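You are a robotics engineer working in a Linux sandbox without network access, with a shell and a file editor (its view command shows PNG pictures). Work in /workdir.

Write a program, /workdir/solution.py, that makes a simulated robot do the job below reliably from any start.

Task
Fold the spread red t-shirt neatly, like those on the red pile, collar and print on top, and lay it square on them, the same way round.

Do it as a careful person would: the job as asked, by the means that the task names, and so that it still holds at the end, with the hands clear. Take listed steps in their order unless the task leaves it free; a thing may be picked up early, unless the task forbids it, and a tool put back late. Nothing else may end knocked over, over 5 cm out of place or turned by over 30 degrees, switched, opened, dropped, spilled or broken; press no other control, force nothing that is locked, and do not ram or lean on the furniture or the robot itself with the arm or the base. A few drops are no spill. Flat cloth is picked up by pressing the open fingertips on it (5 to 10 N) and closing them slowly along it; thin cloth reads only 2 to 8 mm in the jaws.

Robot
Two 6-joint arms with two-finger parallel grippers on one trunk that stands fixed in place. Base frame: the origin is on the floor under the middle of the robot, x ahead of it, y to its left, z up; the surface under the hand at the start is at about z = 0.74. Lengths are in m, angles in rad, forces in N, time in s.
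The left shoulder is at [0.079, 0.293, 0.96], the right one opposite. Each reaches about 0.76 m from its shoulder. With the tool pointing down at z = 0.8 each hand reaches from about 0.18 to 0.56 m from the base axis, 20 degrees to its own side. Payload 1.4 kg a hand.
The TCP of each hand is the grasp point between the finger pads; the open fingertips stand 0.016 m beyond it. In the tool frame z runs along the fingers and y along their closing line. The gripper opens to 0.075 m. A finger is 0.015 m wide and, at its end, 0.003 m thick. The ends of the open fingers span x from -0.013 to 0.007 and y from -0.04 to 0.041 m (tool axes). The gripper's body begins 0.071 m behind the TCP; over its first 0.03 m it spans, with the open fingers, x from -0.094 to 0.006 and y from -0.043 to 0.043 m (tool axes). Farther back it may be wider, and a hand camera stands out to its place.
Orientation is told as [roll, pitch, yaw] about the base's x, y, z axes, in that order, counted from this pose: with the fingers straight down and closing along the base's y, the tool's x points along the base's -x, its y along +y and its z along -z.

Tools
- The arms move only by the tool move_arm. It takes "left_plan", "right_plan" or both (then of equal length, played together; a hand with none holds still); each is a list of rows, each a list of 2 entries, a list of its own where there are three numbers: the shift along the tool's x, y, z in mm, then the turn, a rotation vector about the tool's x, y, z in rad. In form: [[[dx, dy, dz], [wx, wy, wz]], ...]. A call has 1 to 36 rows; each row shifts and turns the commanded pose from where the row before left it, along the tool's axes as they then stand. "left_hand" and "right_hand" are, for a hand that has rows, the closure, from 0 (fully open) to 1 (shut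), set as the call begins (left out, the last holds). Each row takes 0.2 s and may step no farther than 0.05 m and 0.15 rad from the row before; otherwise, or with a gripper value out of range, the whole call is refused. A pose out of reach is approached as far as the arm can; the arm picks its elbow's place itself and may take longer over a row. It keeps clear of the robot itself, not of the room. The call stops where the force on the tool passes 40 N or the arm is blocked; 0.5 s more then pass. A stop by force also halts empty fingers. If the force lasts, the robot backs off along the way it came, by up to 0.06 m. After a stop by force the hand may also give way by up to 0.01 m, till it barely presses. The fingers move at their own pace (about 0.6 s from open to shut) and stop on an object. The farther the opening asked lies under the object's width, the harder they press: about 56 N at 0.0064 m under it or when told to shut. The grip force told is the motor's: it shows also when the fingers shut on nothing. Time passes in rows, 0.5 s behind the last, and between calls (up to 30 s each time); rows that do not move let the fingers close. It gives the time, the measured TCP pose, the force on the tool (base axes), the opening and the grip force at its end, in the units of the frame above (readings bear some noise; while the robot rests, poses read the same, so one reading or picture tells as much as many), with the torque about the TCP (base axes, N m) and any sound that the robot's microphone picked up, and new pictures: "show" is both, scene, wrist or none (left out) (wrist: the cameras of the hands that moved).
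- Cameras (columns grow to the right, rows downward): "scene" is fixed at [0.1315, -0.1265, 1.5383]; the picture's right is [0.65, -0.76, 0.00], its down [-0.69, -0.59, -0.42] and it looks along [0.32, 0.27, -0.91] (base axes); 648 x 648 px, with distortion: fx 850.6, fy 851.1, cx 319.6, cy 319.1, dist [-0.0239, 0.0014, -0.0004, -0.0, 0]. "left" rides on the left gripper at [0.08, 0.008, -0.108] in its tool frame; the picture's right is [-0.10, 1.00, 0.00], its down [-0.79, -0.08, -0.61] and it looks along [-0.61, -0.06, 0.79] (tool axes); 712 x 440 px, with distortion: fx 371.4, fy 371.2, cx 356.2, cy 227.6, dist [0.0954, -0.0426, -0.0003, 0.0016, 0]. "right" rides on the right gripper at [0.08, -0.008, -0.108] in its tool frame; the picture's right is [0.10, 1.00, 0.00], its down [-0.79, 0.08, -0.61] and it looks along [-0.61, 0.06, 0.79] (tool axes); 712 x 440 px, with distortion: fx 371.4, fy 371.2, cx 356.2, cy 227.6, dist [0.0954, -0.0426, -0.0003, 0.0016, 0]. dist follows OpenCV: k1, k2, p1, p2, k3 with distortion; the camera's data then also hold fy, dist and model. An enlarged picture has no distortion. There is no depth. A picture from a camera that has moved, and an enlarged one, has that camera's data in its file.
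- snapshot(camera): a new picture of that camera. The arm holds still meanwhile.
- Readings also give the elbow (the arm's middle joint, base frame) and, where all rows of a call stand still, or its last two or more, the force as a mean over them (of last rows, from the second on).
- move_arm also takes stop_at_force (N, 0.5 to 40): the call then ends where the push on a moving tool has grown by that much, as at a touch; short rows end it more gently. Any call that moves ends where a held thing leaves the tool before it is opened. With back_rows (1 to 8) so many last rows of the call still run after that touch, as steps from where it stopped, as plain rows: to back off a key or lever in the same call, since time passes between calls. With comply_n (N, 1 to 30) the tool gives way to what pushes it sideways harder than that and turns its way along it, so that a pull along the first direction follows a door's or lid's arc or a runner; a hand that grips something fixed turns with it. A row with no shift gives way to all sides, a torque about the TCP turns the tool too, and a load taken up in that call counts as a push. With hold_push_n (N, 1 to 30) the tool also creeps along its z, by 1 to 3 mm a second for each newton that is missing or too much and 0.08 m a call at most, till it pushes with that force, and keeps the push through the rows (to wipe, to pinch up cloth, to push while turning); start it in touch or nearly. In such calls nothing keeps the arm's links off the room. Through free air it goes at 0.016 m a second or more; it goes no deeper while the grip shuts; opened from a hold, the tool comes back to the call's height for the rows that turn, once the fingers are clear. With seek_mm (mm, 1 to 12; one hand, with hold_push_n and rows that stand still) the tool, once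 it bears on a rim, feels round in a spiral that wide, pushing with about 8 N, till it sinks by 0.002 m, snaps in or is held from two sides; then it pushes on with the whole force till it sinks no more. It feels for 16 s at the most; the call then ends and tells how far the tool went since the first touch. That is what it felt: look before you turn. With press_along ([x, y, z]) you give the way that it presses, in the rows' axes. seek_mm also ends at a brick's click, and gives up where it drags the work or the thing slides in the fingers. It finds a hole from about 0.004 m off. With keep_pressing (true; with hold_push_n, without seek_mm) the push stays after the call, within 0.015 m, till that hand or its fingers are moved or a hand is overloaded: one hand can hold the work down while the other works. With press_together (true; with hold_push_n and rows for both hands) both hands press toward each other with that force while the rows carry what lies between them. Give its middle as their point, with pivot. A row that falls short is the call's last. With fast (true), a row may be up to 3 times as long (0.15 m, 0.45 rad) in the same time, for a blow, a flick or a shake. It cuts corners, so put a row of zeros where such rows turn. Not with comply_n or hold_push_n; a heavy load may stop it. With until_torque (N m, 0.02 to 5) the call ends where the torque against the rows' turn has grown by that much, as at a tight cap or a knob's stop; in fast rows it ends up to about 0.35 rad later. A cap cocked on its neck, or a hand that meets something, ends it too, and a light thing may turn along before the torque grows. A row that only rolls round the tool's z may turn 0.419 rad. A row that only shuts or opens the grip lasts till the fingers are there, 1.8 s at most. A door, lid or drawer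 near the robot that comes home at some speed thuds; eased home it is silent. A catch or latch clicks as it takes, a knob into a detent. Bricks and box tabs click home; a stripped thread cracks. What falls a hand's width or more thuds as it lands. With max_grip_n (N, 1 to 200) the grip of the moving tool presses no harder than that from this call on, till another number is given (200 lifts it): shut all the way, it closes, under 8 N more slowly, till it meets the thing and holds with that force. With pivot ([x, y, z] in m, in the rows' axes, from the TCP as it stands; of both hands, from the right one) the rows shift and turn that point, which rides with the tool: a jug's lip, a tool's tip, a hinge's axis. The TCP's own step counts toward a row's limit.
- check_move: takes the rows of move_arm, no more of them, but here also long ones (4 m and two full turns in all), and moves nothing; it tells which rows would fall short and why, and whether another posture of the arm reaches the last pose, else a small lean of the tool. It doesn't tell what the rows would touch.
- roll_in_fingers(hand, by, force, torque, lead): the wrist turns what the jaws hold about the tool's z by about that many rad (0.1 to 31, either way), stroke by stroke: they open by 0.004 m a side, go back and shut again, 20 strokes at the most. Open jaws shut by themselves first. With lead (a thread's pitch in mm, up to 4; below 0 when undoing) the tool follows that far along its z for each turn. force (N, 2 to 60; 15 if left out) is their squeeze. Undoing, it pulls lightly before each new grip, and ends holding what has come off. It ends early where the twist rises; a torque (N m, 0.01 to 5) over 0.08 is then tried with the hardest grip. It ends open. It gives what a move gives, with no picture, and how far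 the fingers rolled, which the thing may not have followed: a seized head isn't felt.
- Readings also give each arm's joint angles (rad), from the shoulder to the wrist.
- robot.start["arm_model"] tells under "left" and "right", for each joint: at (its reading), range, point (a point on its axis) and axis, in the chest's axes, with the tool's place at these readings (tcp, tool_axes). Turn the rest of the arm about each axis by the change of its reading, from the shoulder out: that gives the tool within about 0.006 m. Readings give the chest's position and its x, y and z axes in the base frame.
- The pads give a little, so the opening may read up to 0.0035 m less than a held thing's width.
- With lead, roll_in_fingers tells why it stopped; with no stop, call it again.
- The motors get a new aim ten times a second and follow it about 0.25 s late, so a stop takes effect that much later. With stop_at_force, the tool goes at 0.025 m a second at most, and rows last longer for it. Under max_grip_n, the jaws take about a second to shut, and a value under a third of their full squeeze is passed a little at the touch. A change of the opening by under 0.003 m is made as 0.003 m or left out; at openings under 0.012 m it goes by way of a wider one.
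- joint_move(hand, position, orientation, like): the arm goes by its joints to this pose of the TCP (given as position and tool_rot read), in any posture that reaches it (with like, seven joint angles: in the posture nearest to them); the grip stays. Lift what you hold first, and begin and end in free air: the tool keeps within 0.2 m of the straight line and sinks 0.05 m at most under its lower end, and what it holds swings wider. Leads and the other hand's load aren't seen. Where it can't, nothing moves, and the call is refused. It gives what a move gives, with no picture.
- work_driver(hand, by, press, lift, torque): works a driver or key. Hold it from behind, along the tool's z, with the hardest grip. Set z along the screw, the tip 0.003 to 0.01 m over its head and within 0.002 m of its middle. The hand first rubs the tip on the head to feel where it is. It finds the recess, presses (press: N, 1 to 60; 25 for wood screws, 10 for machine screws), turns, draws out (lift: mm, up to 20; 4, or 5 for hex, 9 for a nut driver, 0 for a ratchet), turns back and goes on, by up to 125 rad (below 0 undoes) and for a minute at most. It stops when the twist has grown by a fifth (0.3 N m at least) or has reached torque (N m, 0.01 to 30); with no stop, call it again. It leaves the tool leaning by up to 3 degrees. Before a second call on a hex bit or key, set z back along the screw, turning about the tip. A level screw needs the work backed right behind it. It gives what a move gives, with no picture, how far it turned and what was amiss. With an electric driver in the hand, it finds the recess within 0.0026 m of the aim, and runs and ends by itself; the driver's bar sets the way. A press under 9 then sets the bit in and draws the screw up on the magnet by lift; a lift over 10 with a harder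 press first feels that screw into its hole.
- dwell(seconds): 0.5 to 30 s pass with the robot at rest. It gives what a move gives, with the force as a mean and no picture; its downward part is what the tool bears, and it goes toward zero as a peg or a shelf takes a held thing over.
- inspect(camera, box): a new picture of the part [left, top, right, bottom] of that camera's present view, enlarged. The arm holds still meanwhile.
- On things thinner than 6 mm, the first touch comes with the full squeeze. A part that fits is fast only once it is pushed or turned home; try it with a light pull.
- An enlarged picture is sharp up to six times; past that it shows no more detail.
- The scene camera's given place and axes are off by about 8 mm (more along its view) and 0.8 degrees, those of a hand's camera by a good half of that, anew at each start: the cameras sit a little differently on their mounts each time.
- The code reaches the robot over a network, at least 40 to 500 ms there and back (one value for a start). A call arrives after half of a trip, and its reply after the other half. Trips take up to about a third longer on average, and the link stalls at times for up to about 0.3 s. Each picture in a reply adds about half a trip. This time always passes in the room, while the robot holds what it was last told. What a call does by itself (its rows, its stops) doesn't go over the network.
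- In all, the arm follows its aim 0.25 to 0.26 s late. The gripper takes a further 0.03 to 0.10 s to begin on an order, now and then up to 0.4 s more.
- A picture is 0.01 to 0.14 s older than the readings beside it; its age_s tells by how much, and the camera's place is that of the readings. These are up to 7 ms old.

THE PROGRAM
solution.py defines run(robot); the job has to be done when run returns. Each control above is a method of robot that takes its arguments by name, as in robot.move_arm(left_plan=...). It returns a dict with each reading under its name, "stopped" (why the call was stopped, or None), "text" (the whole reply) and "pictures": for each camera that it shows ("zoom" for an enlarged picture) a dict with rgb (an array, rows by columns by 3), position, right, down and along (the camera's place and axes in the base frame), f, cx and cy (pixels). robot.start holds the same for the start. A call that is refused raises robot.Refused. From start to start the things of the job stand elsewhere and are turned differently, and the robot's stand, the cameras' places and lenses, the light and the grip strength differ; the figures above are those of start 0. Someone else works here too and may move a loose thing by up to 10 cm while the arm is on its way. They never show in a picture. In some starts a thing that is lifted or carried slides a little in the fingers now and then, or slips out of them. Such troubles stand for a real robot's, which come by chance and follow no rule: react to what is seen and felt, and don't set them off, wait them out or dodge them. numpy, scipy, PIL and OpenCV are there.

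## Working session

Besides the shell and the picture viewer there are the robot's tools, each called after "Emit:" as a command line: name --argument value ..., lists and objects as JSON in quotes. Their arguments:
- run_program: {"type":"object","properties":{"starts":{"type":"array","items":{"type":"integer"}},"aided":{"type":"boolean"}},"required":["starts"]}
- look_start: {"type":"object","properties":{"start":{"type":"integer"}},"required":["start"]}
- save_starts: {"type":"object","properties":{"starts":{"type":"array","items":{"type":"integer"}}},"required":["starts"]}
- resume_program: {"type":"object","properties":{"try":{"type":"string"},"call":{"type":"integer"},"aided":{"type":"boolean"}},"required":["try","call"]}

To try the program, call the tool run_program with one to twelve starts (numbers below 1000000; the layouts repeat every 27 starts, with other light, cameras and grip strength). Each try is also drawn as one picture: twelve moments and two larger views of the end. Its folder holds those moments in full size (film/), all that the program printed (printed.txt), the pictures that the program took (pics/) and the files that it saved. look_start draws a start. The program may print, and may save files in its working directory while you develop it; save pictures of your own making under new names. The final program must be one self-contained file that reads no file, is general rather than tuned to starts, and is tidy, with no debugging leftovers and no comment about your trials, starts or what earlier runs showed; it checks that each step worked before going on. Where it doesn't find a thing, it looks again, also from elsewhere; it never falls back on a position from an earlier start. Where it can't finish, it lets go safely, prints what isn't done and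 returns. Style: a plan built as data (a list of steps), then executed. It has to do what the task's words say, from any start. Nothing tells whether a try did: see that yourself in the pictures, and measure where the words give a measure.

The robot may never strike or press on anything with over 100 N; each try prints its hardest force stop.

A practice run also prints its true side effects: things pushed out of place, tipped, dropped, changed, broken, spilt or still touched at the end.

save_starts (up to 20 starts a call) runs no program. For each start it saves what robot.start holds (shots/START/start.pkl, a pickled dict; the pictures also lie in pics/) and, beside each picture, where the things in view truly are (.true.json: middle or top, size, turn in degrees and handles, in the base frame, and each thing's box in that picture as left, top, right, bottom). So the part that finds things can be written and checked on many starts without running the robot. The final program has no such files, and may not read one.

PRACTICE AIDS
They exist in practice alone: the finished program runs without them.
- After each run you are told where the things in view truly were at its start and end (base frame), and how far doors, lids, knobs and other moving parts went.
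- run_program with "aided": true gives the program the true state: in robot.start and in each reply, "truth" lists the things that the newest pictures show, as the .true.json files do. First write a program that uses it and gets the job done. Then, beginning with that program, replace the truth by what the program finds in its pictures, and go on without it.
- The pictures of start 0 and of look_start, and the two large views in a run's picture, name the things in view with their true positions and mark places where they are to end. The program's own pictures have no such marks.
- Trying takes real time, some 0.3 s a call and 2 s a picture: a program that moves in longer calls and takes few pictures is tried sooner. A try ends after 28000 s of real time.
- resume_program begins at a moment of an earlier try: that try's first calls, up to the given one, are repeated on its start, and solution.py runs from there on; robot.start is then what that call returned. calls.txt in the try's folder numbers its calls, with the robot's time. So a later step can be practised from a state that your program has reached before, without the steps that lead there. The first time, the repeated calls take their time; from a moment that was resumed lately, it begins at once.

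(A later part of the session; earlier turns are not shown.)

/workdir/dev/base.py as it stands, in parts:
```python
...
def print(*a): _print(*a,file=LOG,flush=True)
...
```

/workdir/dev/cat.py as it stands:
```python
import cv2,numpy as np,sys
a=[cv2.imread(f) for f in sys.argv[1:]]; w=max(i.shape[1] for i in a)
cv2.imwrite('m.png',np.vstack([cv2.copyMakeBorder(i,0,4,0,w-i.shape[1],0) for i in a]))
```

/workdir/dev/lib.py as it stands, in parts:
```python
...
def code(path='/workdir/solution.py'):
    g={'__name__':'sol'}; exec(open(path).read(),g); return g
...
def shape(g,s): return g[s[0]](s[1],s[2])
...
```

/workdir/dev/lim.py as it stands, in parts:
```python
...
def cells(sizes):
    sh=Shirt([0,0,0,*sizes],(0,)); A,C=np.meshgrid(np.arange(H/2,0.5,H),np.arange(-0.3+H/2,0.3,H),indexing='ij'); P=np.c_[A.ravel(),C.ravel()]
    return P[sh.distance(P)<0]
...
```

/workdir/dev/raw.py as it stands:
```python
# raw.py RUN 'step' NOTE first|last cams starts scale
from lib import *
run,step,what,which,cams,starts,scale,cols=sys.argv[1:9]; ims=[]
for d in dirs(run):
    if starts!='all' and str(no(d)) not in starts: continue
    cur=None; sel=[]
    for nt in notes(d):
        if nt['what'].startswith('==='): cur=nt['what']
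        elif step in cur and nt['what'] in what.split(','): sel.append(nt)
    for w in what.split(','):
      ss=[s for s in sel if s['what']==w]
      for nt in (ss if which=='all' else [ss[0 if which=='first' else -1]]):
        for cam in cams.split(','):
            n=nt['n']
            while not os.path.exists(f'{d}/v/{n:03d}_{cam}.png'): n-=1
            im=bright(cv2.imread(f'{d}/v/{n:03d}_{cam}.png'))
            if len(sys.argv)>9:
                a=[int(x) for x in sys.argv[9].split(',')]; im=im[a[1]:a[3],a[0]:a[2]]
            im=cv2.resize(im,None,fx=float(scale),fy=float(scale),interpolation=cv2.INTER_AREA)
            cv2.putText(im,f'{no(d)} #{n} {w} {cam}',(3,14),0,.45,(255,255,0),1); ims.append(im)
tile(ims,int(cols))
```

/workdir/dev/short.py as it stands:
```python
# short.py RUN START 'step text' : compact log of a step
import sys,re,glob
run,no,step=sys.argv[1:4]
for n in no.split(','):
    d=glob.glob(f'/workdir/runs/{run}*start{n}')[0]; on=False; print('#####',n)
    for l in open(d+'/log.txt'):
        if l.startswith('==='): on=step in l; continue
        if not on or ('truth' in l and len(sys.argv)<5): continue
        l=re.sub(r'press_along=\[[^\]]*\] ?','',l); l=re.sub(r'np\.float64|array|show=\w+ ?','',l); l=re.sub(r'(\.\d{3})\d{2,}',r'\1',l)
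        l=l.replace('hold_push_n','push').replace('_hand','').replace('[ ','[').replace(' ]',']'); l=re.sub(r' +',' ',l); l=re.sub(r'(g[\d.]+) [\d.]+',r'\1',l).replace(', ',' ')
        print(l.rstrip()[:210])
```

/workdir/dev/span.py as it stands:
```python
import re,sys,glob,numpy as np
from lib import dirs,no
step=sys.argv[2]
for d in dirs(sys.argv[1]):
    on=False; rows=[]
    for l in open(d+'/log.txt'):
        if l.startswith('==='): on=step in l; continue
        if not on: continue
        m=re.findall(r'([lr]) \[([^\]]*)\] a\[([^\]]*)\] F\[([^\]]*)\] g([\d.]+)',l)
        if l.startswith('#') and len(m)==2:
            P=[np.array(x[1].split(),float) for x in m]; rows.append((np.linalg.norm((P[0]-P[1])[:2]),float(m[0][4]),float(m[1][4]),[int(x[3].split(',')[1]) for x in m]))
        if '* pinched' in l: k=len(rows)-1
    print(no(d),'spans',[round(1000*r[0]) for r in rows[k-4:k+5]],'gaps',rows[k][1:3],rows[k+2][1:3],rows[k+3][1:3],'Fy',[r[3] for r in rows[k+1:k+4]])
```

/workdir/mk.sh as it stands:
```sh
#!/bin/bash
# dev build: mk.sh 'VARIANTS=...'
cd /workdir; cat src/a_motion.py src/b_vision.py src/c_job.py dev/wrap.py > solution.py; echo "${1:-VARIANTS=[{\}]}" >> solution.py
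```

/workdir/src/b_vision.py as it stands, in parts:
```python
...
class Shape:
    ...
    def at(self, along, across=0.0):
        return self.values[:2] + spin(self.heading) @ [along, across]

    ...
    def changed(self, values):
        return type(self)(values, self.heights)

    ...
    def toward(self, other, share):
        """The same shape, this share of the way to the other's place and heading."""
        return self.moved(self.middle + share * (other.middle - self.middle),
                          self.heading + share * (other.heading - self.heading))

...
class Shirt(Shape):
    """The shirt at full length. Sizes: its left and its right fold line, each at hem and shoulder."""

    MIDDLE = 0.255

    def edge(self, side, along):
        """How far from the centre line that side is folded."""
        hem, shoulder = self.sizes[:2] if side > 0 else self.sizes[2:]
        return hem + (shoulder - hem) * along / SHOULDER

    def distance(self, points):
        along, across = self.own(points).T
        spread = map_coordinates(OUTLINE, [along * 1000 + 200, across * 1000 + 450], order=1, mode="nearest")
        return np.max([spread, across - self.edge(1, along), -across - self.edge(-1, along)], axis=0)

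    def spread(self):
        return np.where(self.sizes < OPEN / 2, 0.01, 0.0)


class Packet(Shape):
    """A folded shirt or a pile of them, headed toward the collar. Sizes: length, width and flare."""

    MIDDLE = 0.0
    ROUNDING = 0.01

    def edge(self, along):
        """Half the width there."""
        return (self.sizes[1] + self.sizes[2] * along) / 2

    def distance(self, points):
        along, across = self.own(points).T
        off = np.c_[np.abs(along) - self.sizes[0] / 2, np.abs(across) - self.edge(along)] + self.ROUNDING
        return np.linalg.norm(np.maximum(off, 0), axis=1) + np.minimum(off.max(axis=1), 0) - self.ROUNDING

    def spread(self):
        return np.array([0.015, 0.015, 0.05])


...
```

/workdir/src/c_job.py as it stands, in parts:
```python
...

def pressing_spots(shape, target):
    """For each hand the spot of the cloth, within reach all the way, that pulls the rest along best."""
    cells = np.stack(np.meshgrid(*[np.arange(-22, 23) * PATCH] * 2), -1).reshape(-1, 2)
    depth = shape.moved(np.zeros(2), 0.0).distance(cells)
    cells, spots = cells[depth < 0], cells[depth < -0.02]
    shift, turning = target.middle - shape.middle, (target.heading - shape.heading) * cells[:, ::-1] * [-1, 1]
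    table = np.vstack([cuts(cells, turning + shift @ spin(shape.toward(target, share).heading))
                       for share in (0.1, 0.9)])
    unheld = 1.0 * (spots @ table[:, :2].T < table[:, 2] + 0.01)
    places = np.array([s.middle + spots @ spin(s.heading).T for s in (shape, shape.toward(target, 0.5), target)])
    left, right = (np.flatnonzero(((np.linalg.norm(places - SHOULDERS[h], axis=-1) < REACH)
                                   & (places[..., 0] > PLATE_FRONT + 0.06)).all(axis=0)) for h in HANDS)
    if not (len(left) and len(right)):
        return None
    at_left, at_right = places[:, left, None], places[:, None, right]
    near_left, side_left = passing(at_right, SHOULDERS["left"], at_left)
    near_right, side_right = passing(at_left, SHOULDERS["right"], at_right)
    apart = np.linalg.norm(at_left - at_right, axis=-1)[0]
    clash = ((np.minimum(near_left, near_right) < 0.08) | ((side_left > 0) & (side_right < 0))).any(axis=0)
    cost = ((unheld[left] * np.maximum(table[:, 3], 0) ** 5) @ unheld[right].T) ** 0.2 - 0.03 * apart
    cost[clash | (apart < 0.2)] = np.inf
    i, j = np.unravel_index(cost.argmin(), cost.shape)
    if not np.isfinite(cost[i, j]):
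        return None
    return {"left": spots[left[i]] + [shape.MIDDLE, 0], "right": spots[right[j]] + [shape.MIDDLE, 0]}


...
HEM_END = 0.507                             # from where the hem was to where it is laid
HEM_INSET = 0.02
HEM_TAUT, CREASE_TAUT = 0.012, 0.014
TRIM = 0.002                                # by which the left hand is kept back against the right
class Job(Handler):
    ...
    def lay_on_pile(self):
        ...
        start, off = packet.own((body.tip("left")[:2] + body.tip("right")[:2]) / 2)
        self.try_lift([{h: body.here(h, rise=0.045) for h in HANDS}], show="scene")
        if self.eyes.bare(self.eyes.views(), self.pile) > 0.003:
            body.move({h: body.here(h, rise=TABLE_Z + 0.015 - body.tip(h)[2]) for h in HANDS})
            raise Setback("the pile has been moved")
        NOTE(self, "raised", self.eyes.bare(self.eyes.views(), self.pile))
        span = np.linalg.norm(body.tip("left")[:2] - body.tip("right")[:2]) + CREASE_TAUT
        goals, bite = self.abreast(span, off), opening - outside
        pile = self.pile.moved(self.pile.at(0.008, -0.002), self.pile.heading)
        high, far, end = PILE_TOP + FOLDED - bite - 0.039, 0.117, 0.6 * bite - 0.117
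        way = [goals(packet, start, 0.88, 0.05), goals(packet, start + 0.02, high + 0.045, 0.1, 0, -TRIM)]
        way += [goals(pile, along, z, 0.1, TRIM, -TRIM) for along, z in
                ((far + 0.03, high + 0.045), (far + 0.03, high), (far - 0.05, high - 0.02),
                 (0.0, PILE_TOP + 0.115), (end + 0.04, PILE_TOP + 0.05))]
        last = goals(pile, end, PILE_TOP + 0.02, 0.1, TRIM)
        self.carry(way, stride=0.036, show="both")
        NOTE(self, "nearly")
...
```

View /workdir/dev/m.png

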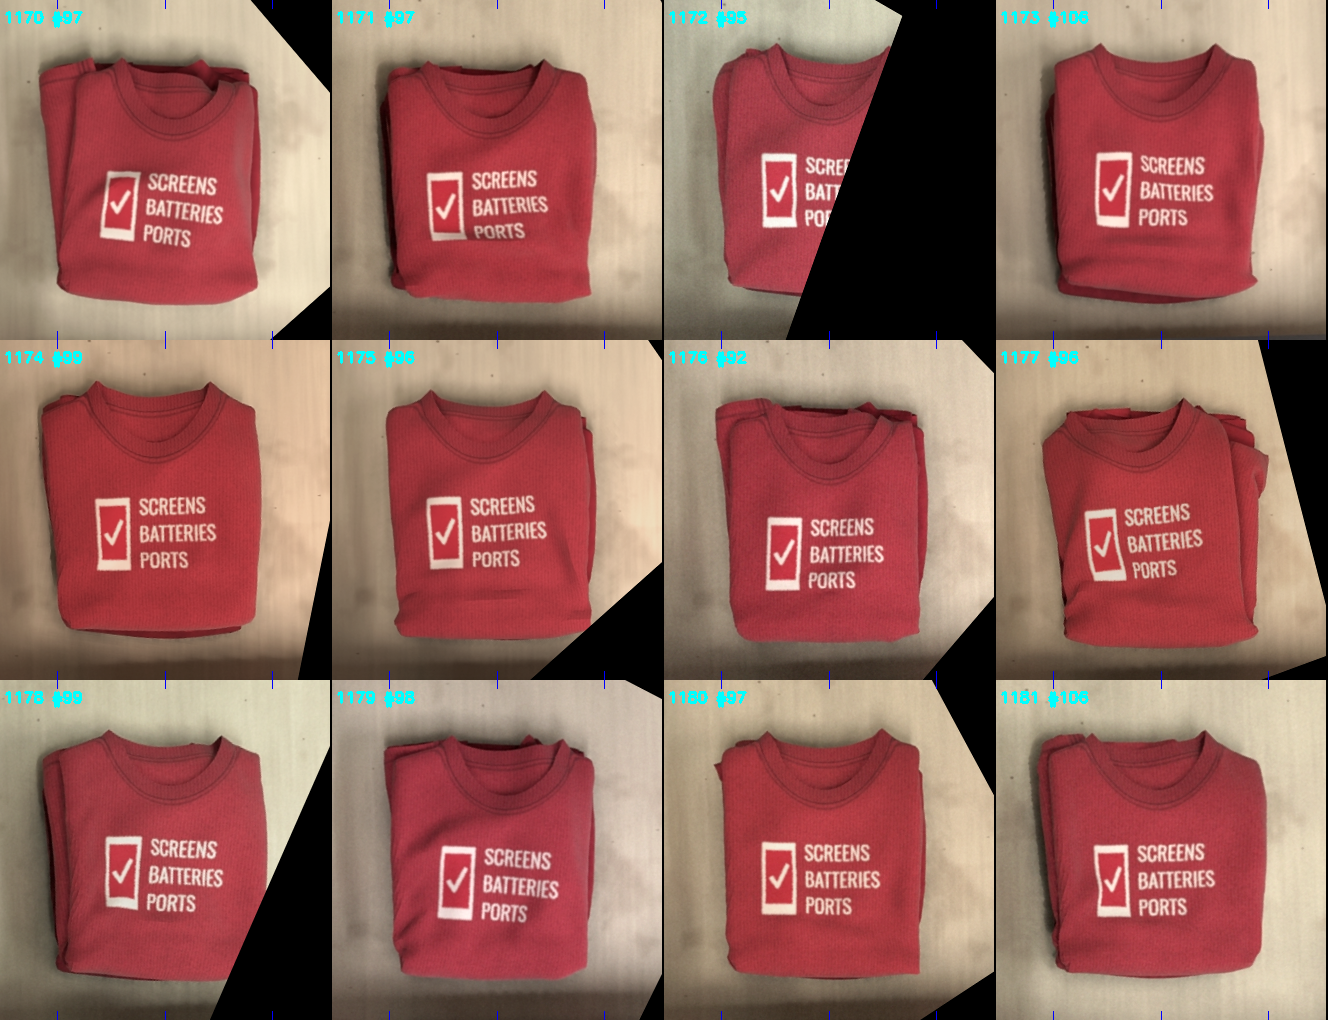

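```bash
cd /workdir/dev && BARE=1 python3 stage.py 036 'fold the hem' look last 6 0.0013 -0.16,0.17,-0.16,0.16; cp m.png m1.png;  BARE=1 python3 stage.py 036 'lay the' look first 6 0.0013 -0.16,0.17,-0.16,0.16; cp m.png m2.png; python3 cat.py m1.png m2.png; python3 span.py 036 'fold the hem'; python3 span.py 036 'lay the'
```

```text
1170 spans [150, 151, 147, 142, 137, 135, 159, 164, 166] gaps (0.0034, 0.0026) (0.0034, 0.0026) (0.0034, 0.0026) Fy [[0, 0], [0, 0], [1, 0]]
1171 spans [162, 163, 158, 152, 145, 143, 168, 170, 172] gaps (0.0043, 0.0035) (0.0043, 0.0034) (0.0042, 0.0034) Fy [[-2, -1], [2, -1], [1, 1]]
1172 spans [164, 164, 159, 154, 150, 152, 172, 175, 176] gaps (0.0032, 0.0027) (0.0031, 0.0027) (0.0031, 0.0027) Fy [[0, 1], [3, 1], [5, 0]]
1173 spans [155, 155, 150, 143, 138, 136, 164, 167, 170] gaps (0.0037, 0.0037) (0.0034, 0.0034) (0.0034, 0.0034) Fy [[-3, -1], [0, 1], [1, 0]]
1174 spans [150, 150, 146, 142, 137, 136, 163, 163, 166] gaps (0.0036, 0.0029) (0.0036, 0.0026) (0.0036, 0.0026) Fy [[0, 0], [2, 1], [3, 1]]
1175 spans [166, 166, 156, 154, 151, 152, 171, 172, 172] gaps (0.0025, 0.0031) (0.0025, 0.0031) (0.0025, 0.0031) Fy [[-2, 0], [3, 1], [1, 0]]
1176 spans [153, 153, 150, 142, 135, 133, 158, 163, 164] gaps (0.0037, 0.003) (0.0037, 0.003) (0.0037, 0.003) Fy [[0, 1], [1, 0], [1, 0]]
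1177 spans [162, 162, 152, 145, 141, 141, 170, 171, 172] gaps (0.0025, 0.0032) (0.0025, 0.0032) (0.0025, 0.0032) Fy [[1, 0], [1, 2], [0, 0]]
1178 spans [157, 157, 155, 154, 147, 146, 164, 164, 166] gaps (0.0034, 0.0028) (0.0034, 0.0025) (0.0034, 0.0025) Fy [[0, 2], [4, 0], [5, 0]]
1179 spans [150, 151, 146, 141, 133, 131, 154, 159, 160] gaps (0.0036, 0.0032) (0.0036, 0.0032) (0.0036, 0.0032) Fy [[-2, 0], [1, -1], [1, 1]]
1180 spans [168, 169, 162, 156, 151, 151, 165, 167, 169] gaps (0.0044, 0.0029) (0.0044, 0.0029) (0.0044, 0.0029) Fy [[1, 0], [2, 1], [2, 0]]
1181 spans [164, 164, 161, 156, 150, 149, 171, 171, 172] gaps (0.0042, 0.0027) (0.0042, 0.0027) (0.0042, 0.0027) Fy [[0, -1], [2, 0], [2, 0]]
1170 spans [166, 166, 162, 160, 154, 153, 165, 163, 165] gaps (0.0052, 0.0034) (0.0044, 0.0034) (0.0044, 0.0034) Fy [[0, 0], [-2, 0], [-3, -1]]
1171 spans [160, 160, 156, 154, 146, 147, 156, 156, 157] gaps (0.0053, 0.005) (0.005, 0.0049) (0.005, 0.0049) Fy [[1, -2], [-5, 0], [-2, -1]]
1172 spans [167, 168, 163, 163, 155, 157, 165, 164, 166] gaps (0.0046, 0.0048) (0.0043, 0.0046) (0.0043, 0.0046) Fy [[0, 0], [-1, -2], [-3, -1]]
1173 spans [155, 155, 150, 148, 144, 145, 156, 156, 157] gaps (0.0062, 0.0047) (0.0059, 0.0047) (0.0059, 0.0047) Fy [[0, 0], [-3, -1], [-3, -2]]
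1174 spans [158, 159, 156, 155, 147, 149, 162, 159, 160] gaps (0.005, 0.0074) (0.0048, 0.0072) (0.0048, 0.0074) Fy [[0, 2], [-2, -2], [-3, -2]]
1175 spans [164, 163, 160, 159, 152, 150, 158, 158, 161] gaps (0.0052, 0.0068) (0.0052, 0.0065) (0.0052, 0.0065) Fy [[0, 2], [-4, 0], [-4, 0]]
1176 spans [152, 151, 147, 148, 138, 141, 150, 148, 151] gaps (0.0074, 0.0048) (0.007, 0.0048) (0.007, 0.0048) Fy [[0, 0], [-2, 0], [-2, 0]]
1177 spans [159, 158, 153, 152, 145, 148, 155, 156, 159] gaps (0.0065, 0.0063) (0.0063, 0.0063) (0.0065, 0.0063) Fy [[-1, 2], [-4, 0], [-3, 0]]
1178 spans [156, 156, 151, 150, 143, 146, 155, 156, 157] gaps (0.0053, 0.0053) (0.0053, 0.005) (0.0053, 0.005) Fy [[0, 5], [-4, -1], [-2, -1]]
1179 spans [160, 160, 155, 155, 148, 153, 162, 161, 164] gaps (0.0061, 0.0043) (0.0058, 0.0043) (0.0058, 0.0043) Fy [[0, -2], [-3, 0], [-2, -1]]
1180 spans [161, 160, 157, 156, 150, 152, 159, 159, 161] gaps (0.0044, 0.0062) (0.0042, 0.006) (0.0042, 0.0062) Fy [[-1, -3], [-4, 0], [-3, -1]]
1181 spans [166, 166, 161, 162, 154, 156, 164, 166, 166] gaps (0.005, 0.0042) (0.0046, 0.004) (0.0046, 0.004) Fy [[0, -1], [-2, 0], [-4, -1]]
```

View /workdir/dev/m.png

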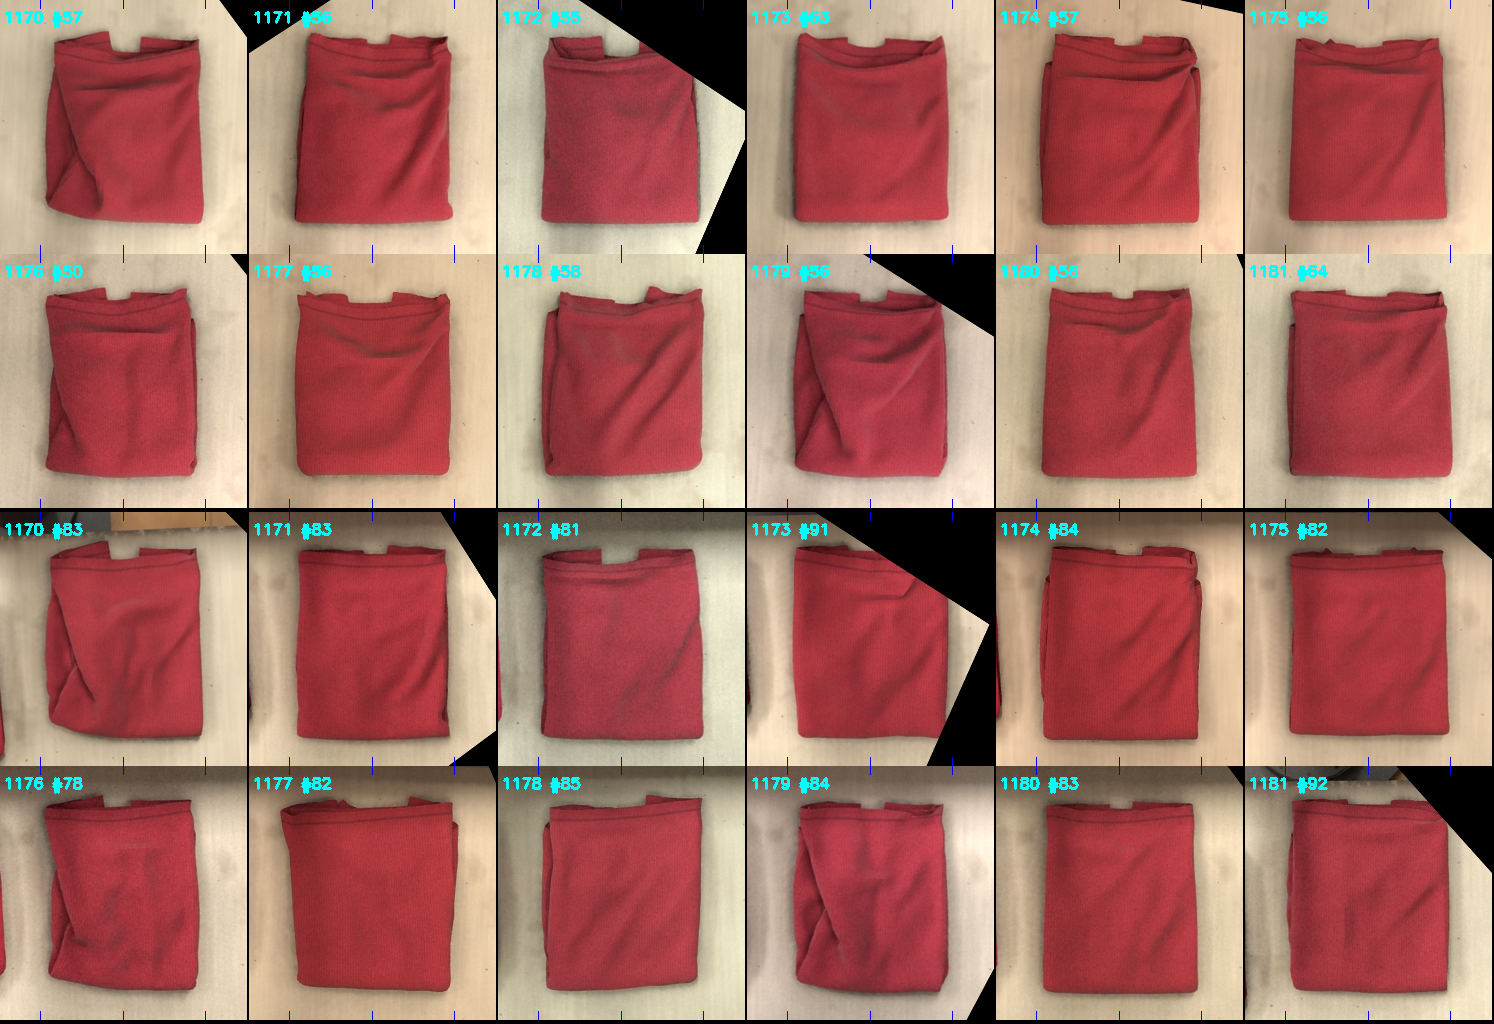

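```bash
cd /workdir/dev && python3 short.py 036 1170,1175 'fold the hem' | cut -c1-190; python3 raw.py 036 'fold the hem' approached,pinched,lifted,over last scene 1170,1179,1175 0.6 4 
```

```text
##### 1170
#44 [108.1] n=13 left=0.47 right=0.47 l [0.237 0.035 0.765] a[-1.52 0.12 0.45] F[0 0 1] g0.0398 | r [0.246 -0.124 0.766] a[1.61 -0.11 0.45] F[1 0 2] g0.0398
 * approached 0.0 shirt [0.236 -0.05 0.045 0.105 0.096 0.094 0.104]
 * hover {'left': ([0. 0.]) 'right': ([0.002 0.003])} shirt [0.236 -0.05 0.045 0.105 0.096 0.094 0.104]
#45 [109.4] n=1 l [0.239 0.035 0.757] a[-1.45 0.11 0.35] F[0 3 0] g0.0398 | r [0.246 -0.121 0.754] a[1.62 -0.1 0.45] F[-1 -2 2] g0.0398
#46 [112.0] n=10 push=6 l [0.242 0.032 0.744] a[-1.44 0.12 0.35] F[-1 2 9] g0.0398 | r [0.25 -0.118 0.745] a[1.62 -0.11 0.45] F[-1 -2 10] g0.0398
#47 [113.5] n=4 push=6 l [0.242 0.033 0.744] a[-1.44 0.12 0.35] F[-1 1 8] g0.0398 | r [0.25 -0.118 0.745] a[1.62 -0.11 0.45] F[-2 -4 10] g0.0398
#48 [115.2] n=5 push=6 l [0.244 0.032 0.743] a[-1.43 -0.06 0.36] F[-3 3 9] g0.0398 | r [0.254 -0.115 0.746] a[1.61 0.05 0.46] F[-3 -2 9] g0.0398
#49 [116.7] n=4 push=6 l [0.245 0.03 0.742] a[-1.44 0.01 0.36] F[-1 0 6] g0.0398 | r [0.256 -0.112 0.745] a[1.62 -0.03 0.47] F[-1 -2 6] g0.0398
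 * level {'left': ([0.844 0.52  0.947]) 'right': ([1.736 0.474 0.997])} shirt [0.236 -0.05 0.045 0.105 0.096 0.094 0.104]
#50 [118.7] n=4 push=6 left=1.0 right=1.0 l [0.25 0.028 0.743] a[-1.43 0.03 0.37] F[-1 1 8] g0.0034 | r [0.262 -0.108 0.745] a[1.61 -0.06 0.49] F[0 -3 8] g0.0026
 * pinched {'left': ([0.031 0.076]) 'right': ([0.037 -0.061])} {'left': ([0.046 0.08]) 'right': ([0.05  -0.066])} shirt [0.223 -0.049 0.046 0.105 0.096 0.094 0.104]
#51 [120.0] n=2 l [0.251 0.027 0.774] a[-1.43 0.04 0.37] F[0 0 -3] g0.0034 | r [0.264 -0.107 0.78] a[1.6 -0.07 0.5] F[0 0 -2] g0.0026
#52 [123.8] n=15 l [0.36 0.035 0.957] a[-1.52 0.01 0.4] F[-2 0 -1] g0.0034 | r [0.367 -0.124 0.959] a[1.62 -0.01 0.52] F[-5 0 -2] g0.0026
 * lifted shirt [0.081 -0.055 0.044 0.105 0.096 0.094 0.104]
#53 [127.0] n=11 l [0.522 0.046 0.794] a[-1.53 0.19 0.39] F[-9 1 1] g0.0034 | r [0.528 -0.118 0.796] a[1.63 -0.2 0.51] F[-7 0 0] g0.0026
 * over shirt [0.081 -0.057 0.043 0.105 0.096 0.094 0.104]
#54 [128.7] n=4 l [0.556 0.043 0.77] a[-1.54 0.21 0.38] F[-7 1 1] g0.0034 | r [0.566 -0.123 0.772] a[1.61 -0.21 0.5] F[-9 -1 1] g0.0026
#55 [130.2] n=4 left=0.6 right=0.6 l [0.578 0.054 0.773] a[-1.53 0.27 0.38] F[-9 4 1] g0.0304 | r [0.589 -0.13 0.775] a[1.61 -0.22 0.48] F[-6 -1 1] g0.0296
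#56 [131.4] n=3 l [0.585 0.058 0.862] a[-1.51 0.35 0.41] F[4 -2 -1] g0.0304 | r [0.597 -0.133 0.86] a[1.59 -0.26 0.48] F[-2 0 -2] g0.0296
#57 [134.3] n=11 l [0.331 0.443 0.951] a[-1.1 0.01 -0.01] F[3 2 0] g0.0304 | r [0.33 -0.441 0.953] a[1.1 -0.01 -0.01] F[4 -1 1] g0.0296
 * found 0.8579 shirt [0.466 -0.041 0.043 0.245 0.205 0. ]
 * look 0.0 shirt [0.478 -0.044 0.047 0.235 0.197 -0.038]
##### 1175
#43 [111.6] n=14 left=0.47 right=0.47 l [0.241 0.025 0.769] a[-1.52 0.1 0.59] F[0 0 0] g0.04 | r [0.25 -0.138 0.764] a[1.64 -0.1 0.45] F[0 0 1] g0.0403
 * approached 0.0 shirt [0.241 -0.06 0.073 0.104 0.098 0.098 0.096]
 * hover {'left': ([-0. 0.]) 'right': ([0.002 -0.004])} shirt [0.241 -0.06 0.073 0.104 0.098 0.098 0.096]
#44 [113.7] n=4 l [0.24 0.025 0.756] a[-1.38 0.1 0.03] F[-1 4 1] g0.04 | r [0.254 -0.142 0.755] a[1.63 -0.11 0.72] F[0 1 1] g0.0403
#45 [116.4] n=10 push=6 l [0.242 0.026 0.74] a[-1.37 0.11 0.04] F[0 -2 6] g0.04 | r [0.256 -0.139 0.745] a[1.62 -0.11 0.73] F[0 -5 8] g0.0403
#46 [117.9] n=4 push=6 l [0.242 0.026 0.74] a[-1.37 0.11 0.04] F[-1 -2 9] g0.04 | r [0.256 -0.139 0.745] a[1.62 -0.11 0.73] F[0 -4 9] g0.0403
#47 [119.7] n=5 push=6 l [0.243 0.025 0.741] a[-1.37 -0.06 0.05] F[-3 1 8] g0.0398 | r [0.26 -0.13 0.746] a[1.64 0.05 0.75] F[-2 -1 8] g0.0401
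#48 [121.2] n=4 push=6 l [0.243 0.026 0.739] a[-1.38 0.03 0.07] F[-1 -2 9] g0.0398 | r [0.261 -0.127 0.744] a[1.64 -0.05 0.74] F[-1 -3 7] g0.0403
 * level {'left': ([2.039 0.176 1.07]) 'right': ([2.304 -0.267 -0.096])} shirt [0.241 -0.06 0.073 0.104 0.098 0.098 0.096]
#49 [123.3] n=4 push=6 left=1.0 right=1.0 l [0.25 0.026 0.739] a[-1.38 0.07 0.07] F[0 -1 10] g0.0025 | r [0.267 -0.124 0.745] a[1.64 -0.08 0.75] F[0 -2 10] g0.0031
 * pinched {'left': ([0.034 0.081]) 'right': ([0.041 -0.07])} {'left': ([0.047 0.085]) 'right': ([0.054 -0.064])} shirt [0.222 -0.057 0.065 0.104 0.098 0.098 0.096]
#50 [124.9] n=2 l [0.25 0.03 0.767] a[-1.37 0.07 0.07] F[2 -2 -2] g0.0025 | r [0.271 -0.121 0.781] a[1.63 -0.11 0.77] F[0 0 -2] g0.0031
#51 [128.9] n=15 l [0.359 0.042 0.954] a[-1.5 0.01 0.09] F[-6 3 -3] g0.0025 | r [0.366 -0.129 0.956] a[1.64 -0. 0.77] F[-5 1 -2] g0.0031
 * lifted shirt [0.088 -0.07 0.063 0.104 0.098 0.098 0.096]
#52 [132.5] n=12 l [0.53 0.05 0.793] a[-1.51 0.21 0.08] F[-2 1 0] g0.0025 | r [0.538 -0.122 0.793] a[1.63 -0.19 0.77] F[-7 0 0] g0.0031
 * over shirt [0.085 -0.073 0.063 0.104 0.098 0.098 0.096]
#53 [134.5] n=4 l [0.558 0.046 0.772] a[-1.51 0.29 0.1] F[-2 0 2] g0.0025 | r [0.568 -0.126 0.771] a[1.63 -0.2 0.77] F[-7 0 1] g0.0031
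#54 [136.1] n=4 left=0.6 right=0.6 l [0.577 0.05 0.774] a[-1.53 0.34 0.12] F[-5 3 1] g0.0295 | r [0.591 -0.126 0.775] a[1.61 -0.24 0.77] F[-6 -1 1] g0.0301
#55 [137.4] n=3 l [0.581 0.051 0.857] a[-1.55 0.4 0.15] F[-2 2 -2] g0.0295 | r [0.599 -0.128 0.863] a[1.56 -0.31 0.77] F[7 0 -1] g0.0301
#56 [140.4] n=11 l [0.33 0.442 0.952] a[-1.1 -0. -0.] F[0 0 -3] g0.0295 | r [0.329 -0.439 0.95] a[1.1 -0. 0.] F[0 0 -1] g0.0301
 * found 0.9504 shirt [0.468 -0.049 0.063 0.245 0.205 0. ]
 * look 0.0 shirt [0.468 -0.05 0.1 0.229 0.196 -0.054]
```

View /workdir/dev/m.png

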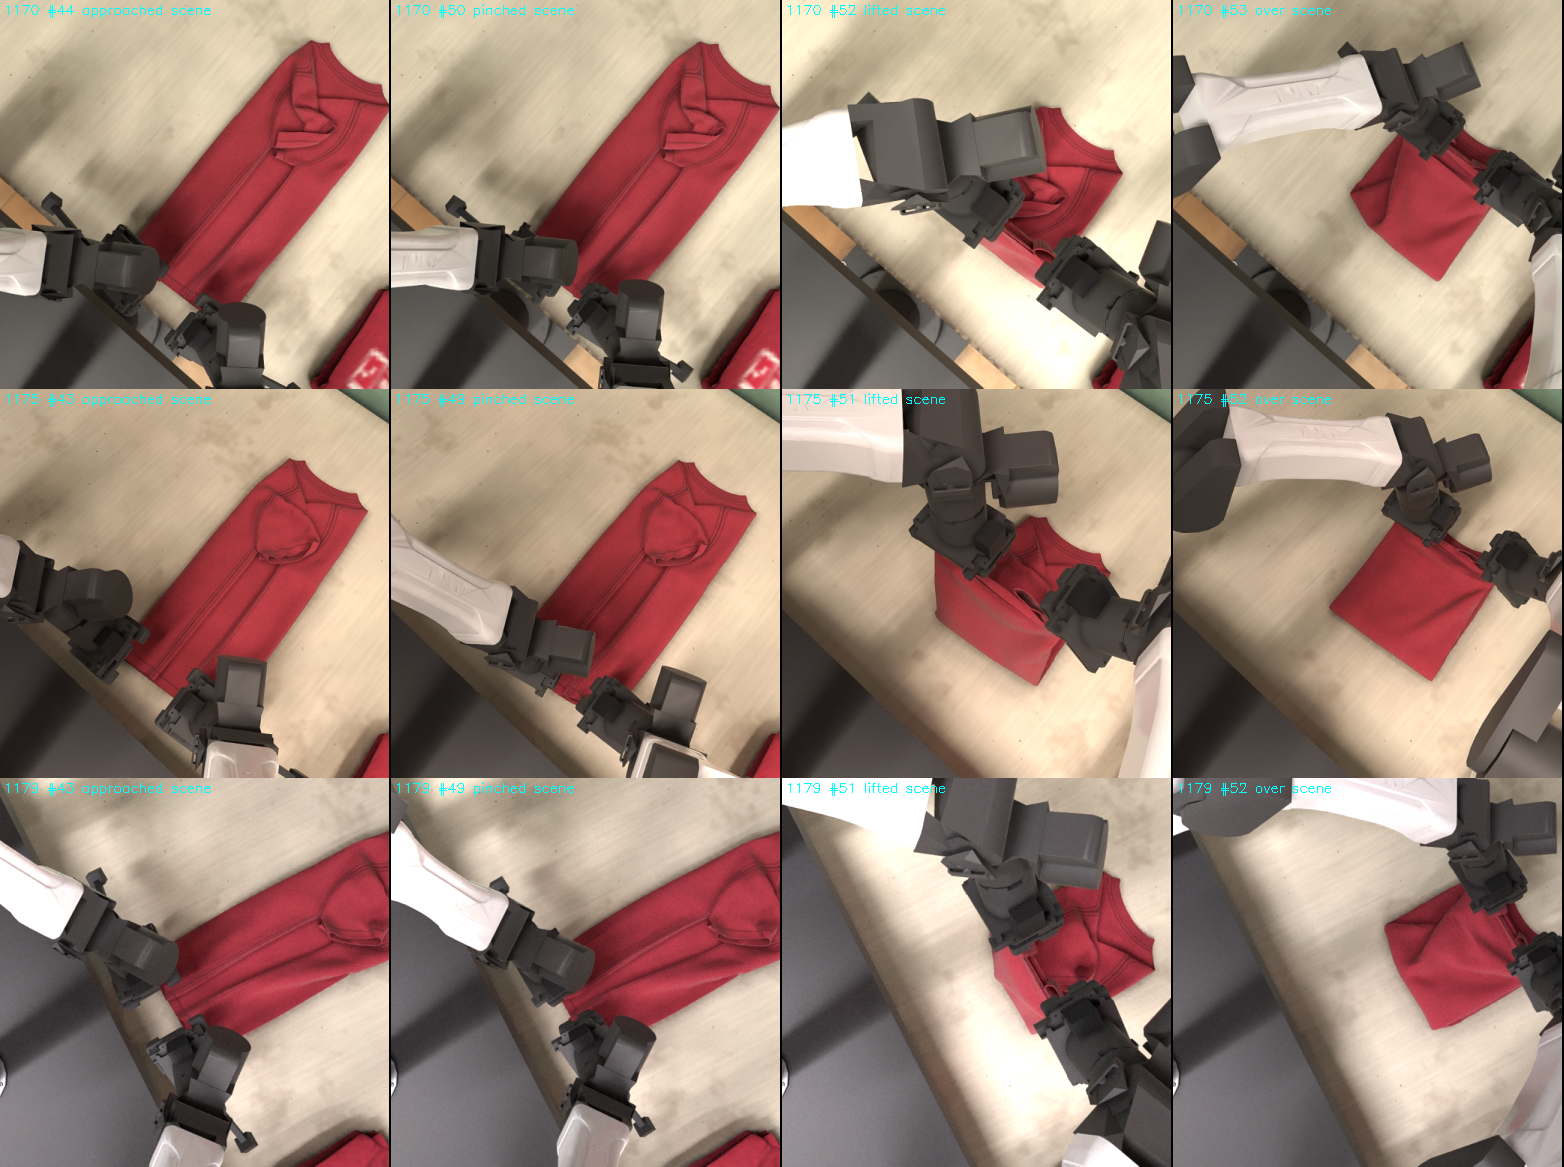

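```bash
cd /workdir/dev && python3 short.py 036 1177,1175 'slide' | awk '/#####/{print} /^#(5[6-9]|6[0-9]|7[0-9])/{p=1} /^#(1|2|3)[0-9] /{p=0} p{print}' | cut -c1-200; BARE=1 python3 stage.py 036 'slide' look all 8 0.0018 -0.16,0.17,-0.16,0.16 >/dev/null; grep -c . stage.py; cat stage.py
```

```text
##### 1177
#57 [150.5] n=16 left=0.92 right=0.92 l [0.568 0.017 0.783] a[-1.58 0.27 0.33] F[-2 1 1] g0.0069 | r [0.389 -0.092 0.775] a[-0. 0.13 0.14] F[0 1 1] g0.0063
 * approached 0.0 shirt [0.477 -0.057 0.041 0.228 0.197 -0.003]
#58 [153.9] n=10 push=4 l [0.568 0.015 0.752] a[-1.58 0.26 0.32] F[-3 1 2] g0.0069 | r [0.389 -0.092 0.748] a[-0. 0.14 0.15] F[2 1 3] g0.0063
#59 [156.0] n=4 push=4 l [0.573 0.012 0.748] a[-1.58 0.28 0.33] F[-3 3 4] g0.005 | r [0.389 -0.091 0.747] a[-0. 0.14 0.15] F[-1 0 6] g0.0063
 * spots {'left': ([0.09  0.075]) 'right': ([-0.09 -0.03])} {'left': ([0.1  0.065]) 'right': ([-0.089 -0.031])} shirt [0.477 -0.057 0.041 0.228 0.197 -0.003]
#60 [161.0] n=19 push=4 l [0.368 0.128 0.739] a[-0.02 -0.09 0.07] F[6 0 9] g0.005 | r [0.433 -0.061 0.746] a[1.55 0.03 0.03] F[-6 -6 6] g0.0063
#61 [162.2] n=2 push=4 l [0.341 0.135 0.74] a[-0.02 -0.07 0.02] F[5 -2 11] g0.005 | r [0.437 -0.049 0.746] a[1.57 0.02 0.06] F[-3 -4 6] g0.0063
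#62 [163.7] n=3 l [0.343 0.132 0.807] a[-0.02 -0.07 0.02] F[0 0 -1] g0.005 | r [0.438 -0.049 0.816] a[1.57 -0. 0.06] F[0 -1 -1] g0.0063
#63 [166.6] n=10 l [0.332 0.44 0.944] a[-1.1 -0.01 -0.01] F[-4 -2 -1] g0.005 | r [0.331 -0.439 0.94] a[1.1 0. -0.01] F[0 2 -1] g0.0063
 * found 0.8501 shirt [0.403 0.042 1.591 0.228 0.197 -0.003]
 * look 0.0 shirt [0.418 0.04 1.372 0.231 0.204 0.033]
#64 [170.8] n=13 left=0.92 right=0.92 l [0.495 0.113 0.773] a[-1.68 -0.02 0.03] F[0 0 1] g0.005 | r [0.326 -0.035 0.777] a[-0.09 0.02 0.03] F[0 0 1] g0.0063
 * approached 0.0 shirt [0.418 0.04 1.372 0.231 0.204 0.033]
#65 [174.1] n=10 push=4 l [0.494 0.113 0.744] a[-1.68 -0.02 0.03] F[0 -1 2] g0.005 | r [0.326 -0.034 0.748] a[-0.09 0.02 0.02] F[-1 0 2] g0.0063
#66 [175.7] n=4 push=4 l [0.494 0.113 0.742] a[-1.68 -0.02 0.03] F[-2 1 4] g0.005 | r [0.326 -0.034 0.747] a[-0.09 0.02 0.02] F[0 -2 4] g0.0063
 * spots {'left': ([0.09 -0.06]) 'right': ([-0.09  0.075])} {'left': ([0.087 -0.06]) 'right': ([-0.09  0.075])} shirt [0.418 0.04 1.372 0.231 0.204 0.033]
#67 [180.6] n=18 push=4 l [0.256 0.196 0.745] a[0.11 -0.11 -0.28] F[1 -1 9] g0.005 | r [0.423 0.059 0.746] a[1.66 -0.07 0.14] F[-4 -6 4] g0.0063
#68 [182.1] n=3 push=4 l [0.241 0.2 0.745] a[0.13 -0.08 -0.3] F[-1 -1 8] g0.005 | r [0.423 0.068 0.746] a[1.68 -0.06 0.17] F[-4 -5 5] g0.0063
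#69 [183.4] n=2 l [0.242 0.199 0.82] a[0.13 -0.09 -0.3] F[0 0 -1] g0.005 | r [0.423 0.066 0.811] a[1.68 -0.11 0.2] F[3 4 -2] g0.0063
#70 [186.7] n=12 l [0.331 0.441 0.946] a[-1.1 0. -0.01] F[0 0 1] g0.005 | r [0.329 -0.444 0.942] a[1.1 0. 0.] F[-4 2 -2] g0.0063
 * found 0.9244 shirt [0.33 0.14 3.142 0.231 0.204 0.033]
 * look 0.0 shirt [0.328 0.142 3.165 0.232 0.207 0.1 ]
##### 1175
##### 1175
#7 [22.7] n=15 left=0.92 right=0.92 l [0.626 0.183 0.761] a[-0.84 0.13 0.4] F[-3 0 2] g0.0061 | r [0.248 0.162 0.756] a[0.76 0.36 0.12] F[-3 -4 1] g0.005
 * approached 0.0 shirt [0.207 0.031 -0.07 1. 1. 1. 1. ]
#8 [25.9] n=10 push=3 l [0.627 0.179 0.743] a[-0.85 0.13 0.4] F[-6 0 4] g0.0061 | r [0.248 0.165 0.744] a[0.77 0.37 0.15] F[2 1 5] g0.005
#9 [27.4] n=4 push=3 l [0.628 0.179 0.743] a[-0.85 0.14 0.4] F[-3 1 5] g0.0061 | r [0.248 0.165 0.744] a[0.77 0.37 0.15] F[1 0 5] g0.005
 * spots {'left': ([0.405 0.18]) 'right': ([0.03  0.135])} {'left': ([0.41  0.177]) 'right': ([0.032 0.137])} shirt [0.207 0.031 -0.07 1. 1. 1. 1. ]
#57 [145.1] n=16 left=0.92 right=0.92 l [0.553 0.032 0.781] a[-1.56 0.18 0.27] F[-6 4 1] g0.005 | r [0.381 -0.092 0.777] a[0.02 0.1 0.12] F[1 -1 2] g0.0061
 * approached 0.0 shirt [0.468 -0.05 0.1 0.229 0.196 -0.054]
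#58 [148.3] n=10 push=4 l [0.554 0.032 0.75] a[-1.56 0.17 0.26] F[-2 1 1] g0.005 | r [0.378 -0.092 0.749] a[0.02 0.11 0.13] F[0 0 3] g0.0061
#59 [149.8] n=4 push=4 l [0.555 0.03 0.746] a[-1.56 0.17 0.26] F[-6 5 4] g0.005 | r [0.379 -0.092 0.745] a[0.02 0.11 0.13] F[-1 1 4] g0.0059
 * spots {'left': ([0.09  0.075]) 'right': ([-0.09 -0.03])} {'left': ([0.094 0.071]) 'right': ([-0.093 -0.032])} shirt [0.468 -0.05 0.1 0.229 0.196 -0.054]
#60 [154.5] n=18 push=4 l [0.362 0.117 0.743] a[-0.04 -0.09 0.12] F[3 1 10] g0.005 | r [0.429 -0.059 0.742] a[1.53 0.02 0.02] F[0 -1 4] g0.0059
#61 [155.9] n=3 push=4 l [0.327 0.128 0.743] a[-0.03 -0.07 0.04] F[5 -1 11] g0.005 | r [0.436 -0.047 0.742] a[1.56 0. 0.05] F[-7 -4 6] g0.0059
#62 [157.3] n=3 l [0.329 0.125 0.81] a[-0.02 -0.07 0.06] F[2 -2 -2] g0.005 | r [0.437 -0.047 0.81] a[1.56 -0.04 0.07] F[4 3 0] g0.0061
#63 [160.1] n=10 l [0.331 0.44 0.943] a[-1.1 -0.01 -0. ] F[-5 -2 -2] g0.005 | r [0.329 -0.444 0.941] a[1.1 -0. -0.] F[-4 2 -2] g0.0061
 * found 0.9889 shirt [0.399 0.045 1.621 0.229 0.196 -0.054]
 * look 0.0 shirt [0.403 0.043 1.607 0.232 0.194 -0.037]
#64 [164.0] n=13 left=0.92 right=0.92 l [0.459 0.136 0.775] a[-1.57 -0.02 0.01] F[-2 0 2] g0.005 | r [0.329 -0.049 0.775] a[0.03 0. -0.02] F[-1 -1 1] g0.0061
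 * approached 0.0 shirt [0.403 0.043 1.607 0.232 0.194 -0.037]
#65 [167.2] n=10 push=4 l [0.459 0.135 0.745] a[-1.57 -0.03 0. ] F[0 1 2] g0.005 | r [0.328 -0.05 0.746] a[0.03 0.01 -0.01] F[1 1 1] g0.0061
#66 [168.7] n=4 push=4 l [0.46 0.134 0.743] a[-1.57 -0.02 0.01] F[-1 1 5] g0.005 | r [0.328 -0.049 0.743] a[0.03 0.01 -0.01] F[-1 0 4] g0.0061
 * spots {'left': ([0.09 -0.06]) 'right': ([-0.09  0.075])} {'left': ([0.09 -0.06]) 'right': ([-0.089 0.079])} shirt [0.403 0.043 1.607 0.232 0.194 -0.037]
#67 [172.9] n=16 push=4 l [0.25 0.196 0.746] a[-0.02 -0.15 -0.31] F[2 -1 8] g0.0049 | r [0.42 0.054 0.744] a[1.57 -0.09 0.2] F[-4 -6 5] g0.0059
#68 [174.3] n=3 push=4 l [0.239 0.197 0.747] a[0.01 -0.14 -0.34] F[1 0 7] g0.0049 | r [0.42 0.064 0.744] a[1.59 -0.09 0.21] F[-3 -5 4] g0.0059
#69 [175.4] n=2 l [0.238 0.198 0.821] a[0.01 -0.14 -0.34] F[0 0 -2] g0.005 | r [0.42 0.062 0.806] a[1.59 -0.13 0.25] F[0 1 -2] g0.0061
#70 [178.6] n=12 l [0.331 0.44 0.946] a[-1.1 0. -0.] F[1 -1 0] g0.005 | r [0.331 -0.439 0.943] a[1.1 0. 0.] F[-2 1 -1] g0.0061
 * found 0.9891 shirt [0.33 0.14 3.142 0.232 0.194 -0.037]
 * look 0.0 shirt [0.33 0.142 3.14 0.23 0.196 -0.043]
23
# stage.py RUN 'step text' what which(first|last) cols res box [cam]
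from lib import *
run,step,what,which,cols,res,box=sys.argv[1:8]; cam=sys.argv[8] if len(sys.argv)>8 else 'scene'
box=[float(v) for v in box.split(',')]; res=float(res); ims=[]
for d in dirs(run):
    g=code(d+'/solution.py')
    for st in step.split('|'):
        cur=None; sel=[]
        for nt in notes(d):
            if nt['what'].startswith('==='): cur=nt['what']
            elif st in cur and nt['what']==what: sel.append(nt)
        if not sel: continue
        for nt in (sel if which=='all' else [sel[0 if which=='first' else -1]]):
            e=eyes(g,d,nt); s=shape(g,nt['shapes'][0]); n=nt['n']
            while not os.path.exists(f'{d}/v/{n:03d}_{cam}.png'): n-=1
            v=[v for v in views(e,d,n) if v.name==cam][0]
            im,P=rect(v,s.values[:2],s.heading,box,np.mean(s.heights),res); im=bright(im)
            if not os.environ.get('BARE'):
                dist=s.distance(P.reshape(-1,2)).reshape(P.shape[:2]); edge=(np.abs(dist)<res*0.5)&((np.indices(dist.shape).sum(0)//3)%3==0); im[edge]=(0,255,255)
            for c in (-0.1075,0,0.1075):
                x=int((box[3]-c)/res); cv2.line(im,(x,0),(x,8),(255,0,0),1); cv2.line(im,(x,im.shape[0]-9),(x,im.shape[0]),(255,0,0),1)
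            cv2.putText(im,f'{no(d)} #{n}',(3,22),0,.5,(255,255,0),2); ims.append(im)
tile(ims,int(cols))
```

```bash
cd /workdir && python3 - <<'E'
p='src/c_job.py'; s=open(p).read()
def rep(a,b):
    global s
    assert s.count(a)==1,a
    s=s.replace(a,b)
rep("cells, spots = cells[depth < 0], cells[depth < -0.02]","cells, spots = cells[depth < 0], cells[(depth < -0.02) & (cells[:, 0] < shape.SOLID)]")
rep("HEM_INSET = 0.02\nHEM_TAUT, CREASE_TAUT = 0.012, 0.014","HEM_INSET = 0.015\nHEM_TAUT, CREASE_TAUT = 0.013, 0.014")
rep("self.pile.at(0.008, -0.002)","self.pile.at(0.012, -0.002)")
open(p,'w').write(s)
p='src/b_vision.py'; s=open(p).read()
rep("    MIDDLE = 0.255\n","    MIDDLE = 0.255\n    SOLID = 0.245                           # how far ahead of the middle all layers reach\n")
rep("    MIDDLE = 0.0\n","    MIDDLE = 0.0\n    SOLID = 0.065\n")
open(p,'w').write(s)
E
./mk.sh; cd dev; cat > t_sp2.py <<'E'
from lib import *
np.set_printoptions(precision=3,suppress=True,linewidth=200)
g=code(); rng=np.random.default_rng(0)
import collections
for solid,apart in ((0.2,0.2),(0.065,0.2),(0.08,0.2)):
  g['Packet'].SOLID=solid; C=collections.Counter()
  for k in range(30):
    s=g['Packet']([0.472+rng.normal()*0.008,-0.05+rng.normal()*0.012,0.05+rng.normal()*0.04,0.231+rng.normal()*0.003,0.197+rng.normal()*0.004,rng.normal()*0.04],(0.748,0.762))
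    out=[]
    for it in range(6):
        t=s.changed([0.33,0.14,np.pi,*s.sizes]); angle=abs(np.pi-s.heading)
        if angle<0.15 and np.abs(t.values-s.values)[:2].max()<0.025: break
        for share in np.array([1,.75,.5,.25])/max(np.ceil(angle/1.9),1):
            sp=g['pressing_spots'](s,s.toward(t,share))
            if sp: break
        else: out.append('X'); break
        out.append((round(float(share),2),tuple((sp['left']*1000).round().astype(int).tolist()),tuple((sp['right']*1000).round().astype(int).tolist()))); s=s.toward(t,share)
    for i,o in enumerate(out): C[(i,o)]+=1
  print(solid); [print('  ',k,v) for k,v in sorted(C.items(),key=str)]
E
python3 t_sp2.py
```

```text
0.2
   (0, (0.5, (75, 60), (-90, -60))) 1
   (0, (0.5, (75, 75), (-90, -45))) 1
   (0, (0.5, (90, 75), (-90, -15))) 1
   (0, (0.5, (90, 75), (-90, -30))) 27
   (1, (1.0, (90, -60), (-75, 60))) 1
   (1, (1.0, (90, -60), (-75, 75))) 1
   (1, (1.0, (90, -60), (-90, 75))) 26
   (1, (1.0, (90, -75), (-45, 75))) 2
0.065
   (0, 'X') 1
   (0, (0.5, (60, 60), (-90, -75))) 2
   (0, (0.5, (60, 75), (-75, -75))) 1
   (0, (0.5, (60, 75), (-90, -60))) 26
   (1, (1.0, (60, -60), (-90, 75))) 3
   (1, (1.0, (60, -75), (-75, 75))) 24
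   (1, (1.0, (60, -75), (-90, 60))) 2
0.08
   (0, (0.5, (75, 60), (-90, -60))) 5
   (0, (0.5, (75, 75), (-90, -45))) 25
   (1, (1.0, (75, -45), (-90, 75))) 26
   (1, (1.0, (75, -60), (-75, 75))) 1
   (1, (1.0, (75, -60), (-90, 60))) 3
```

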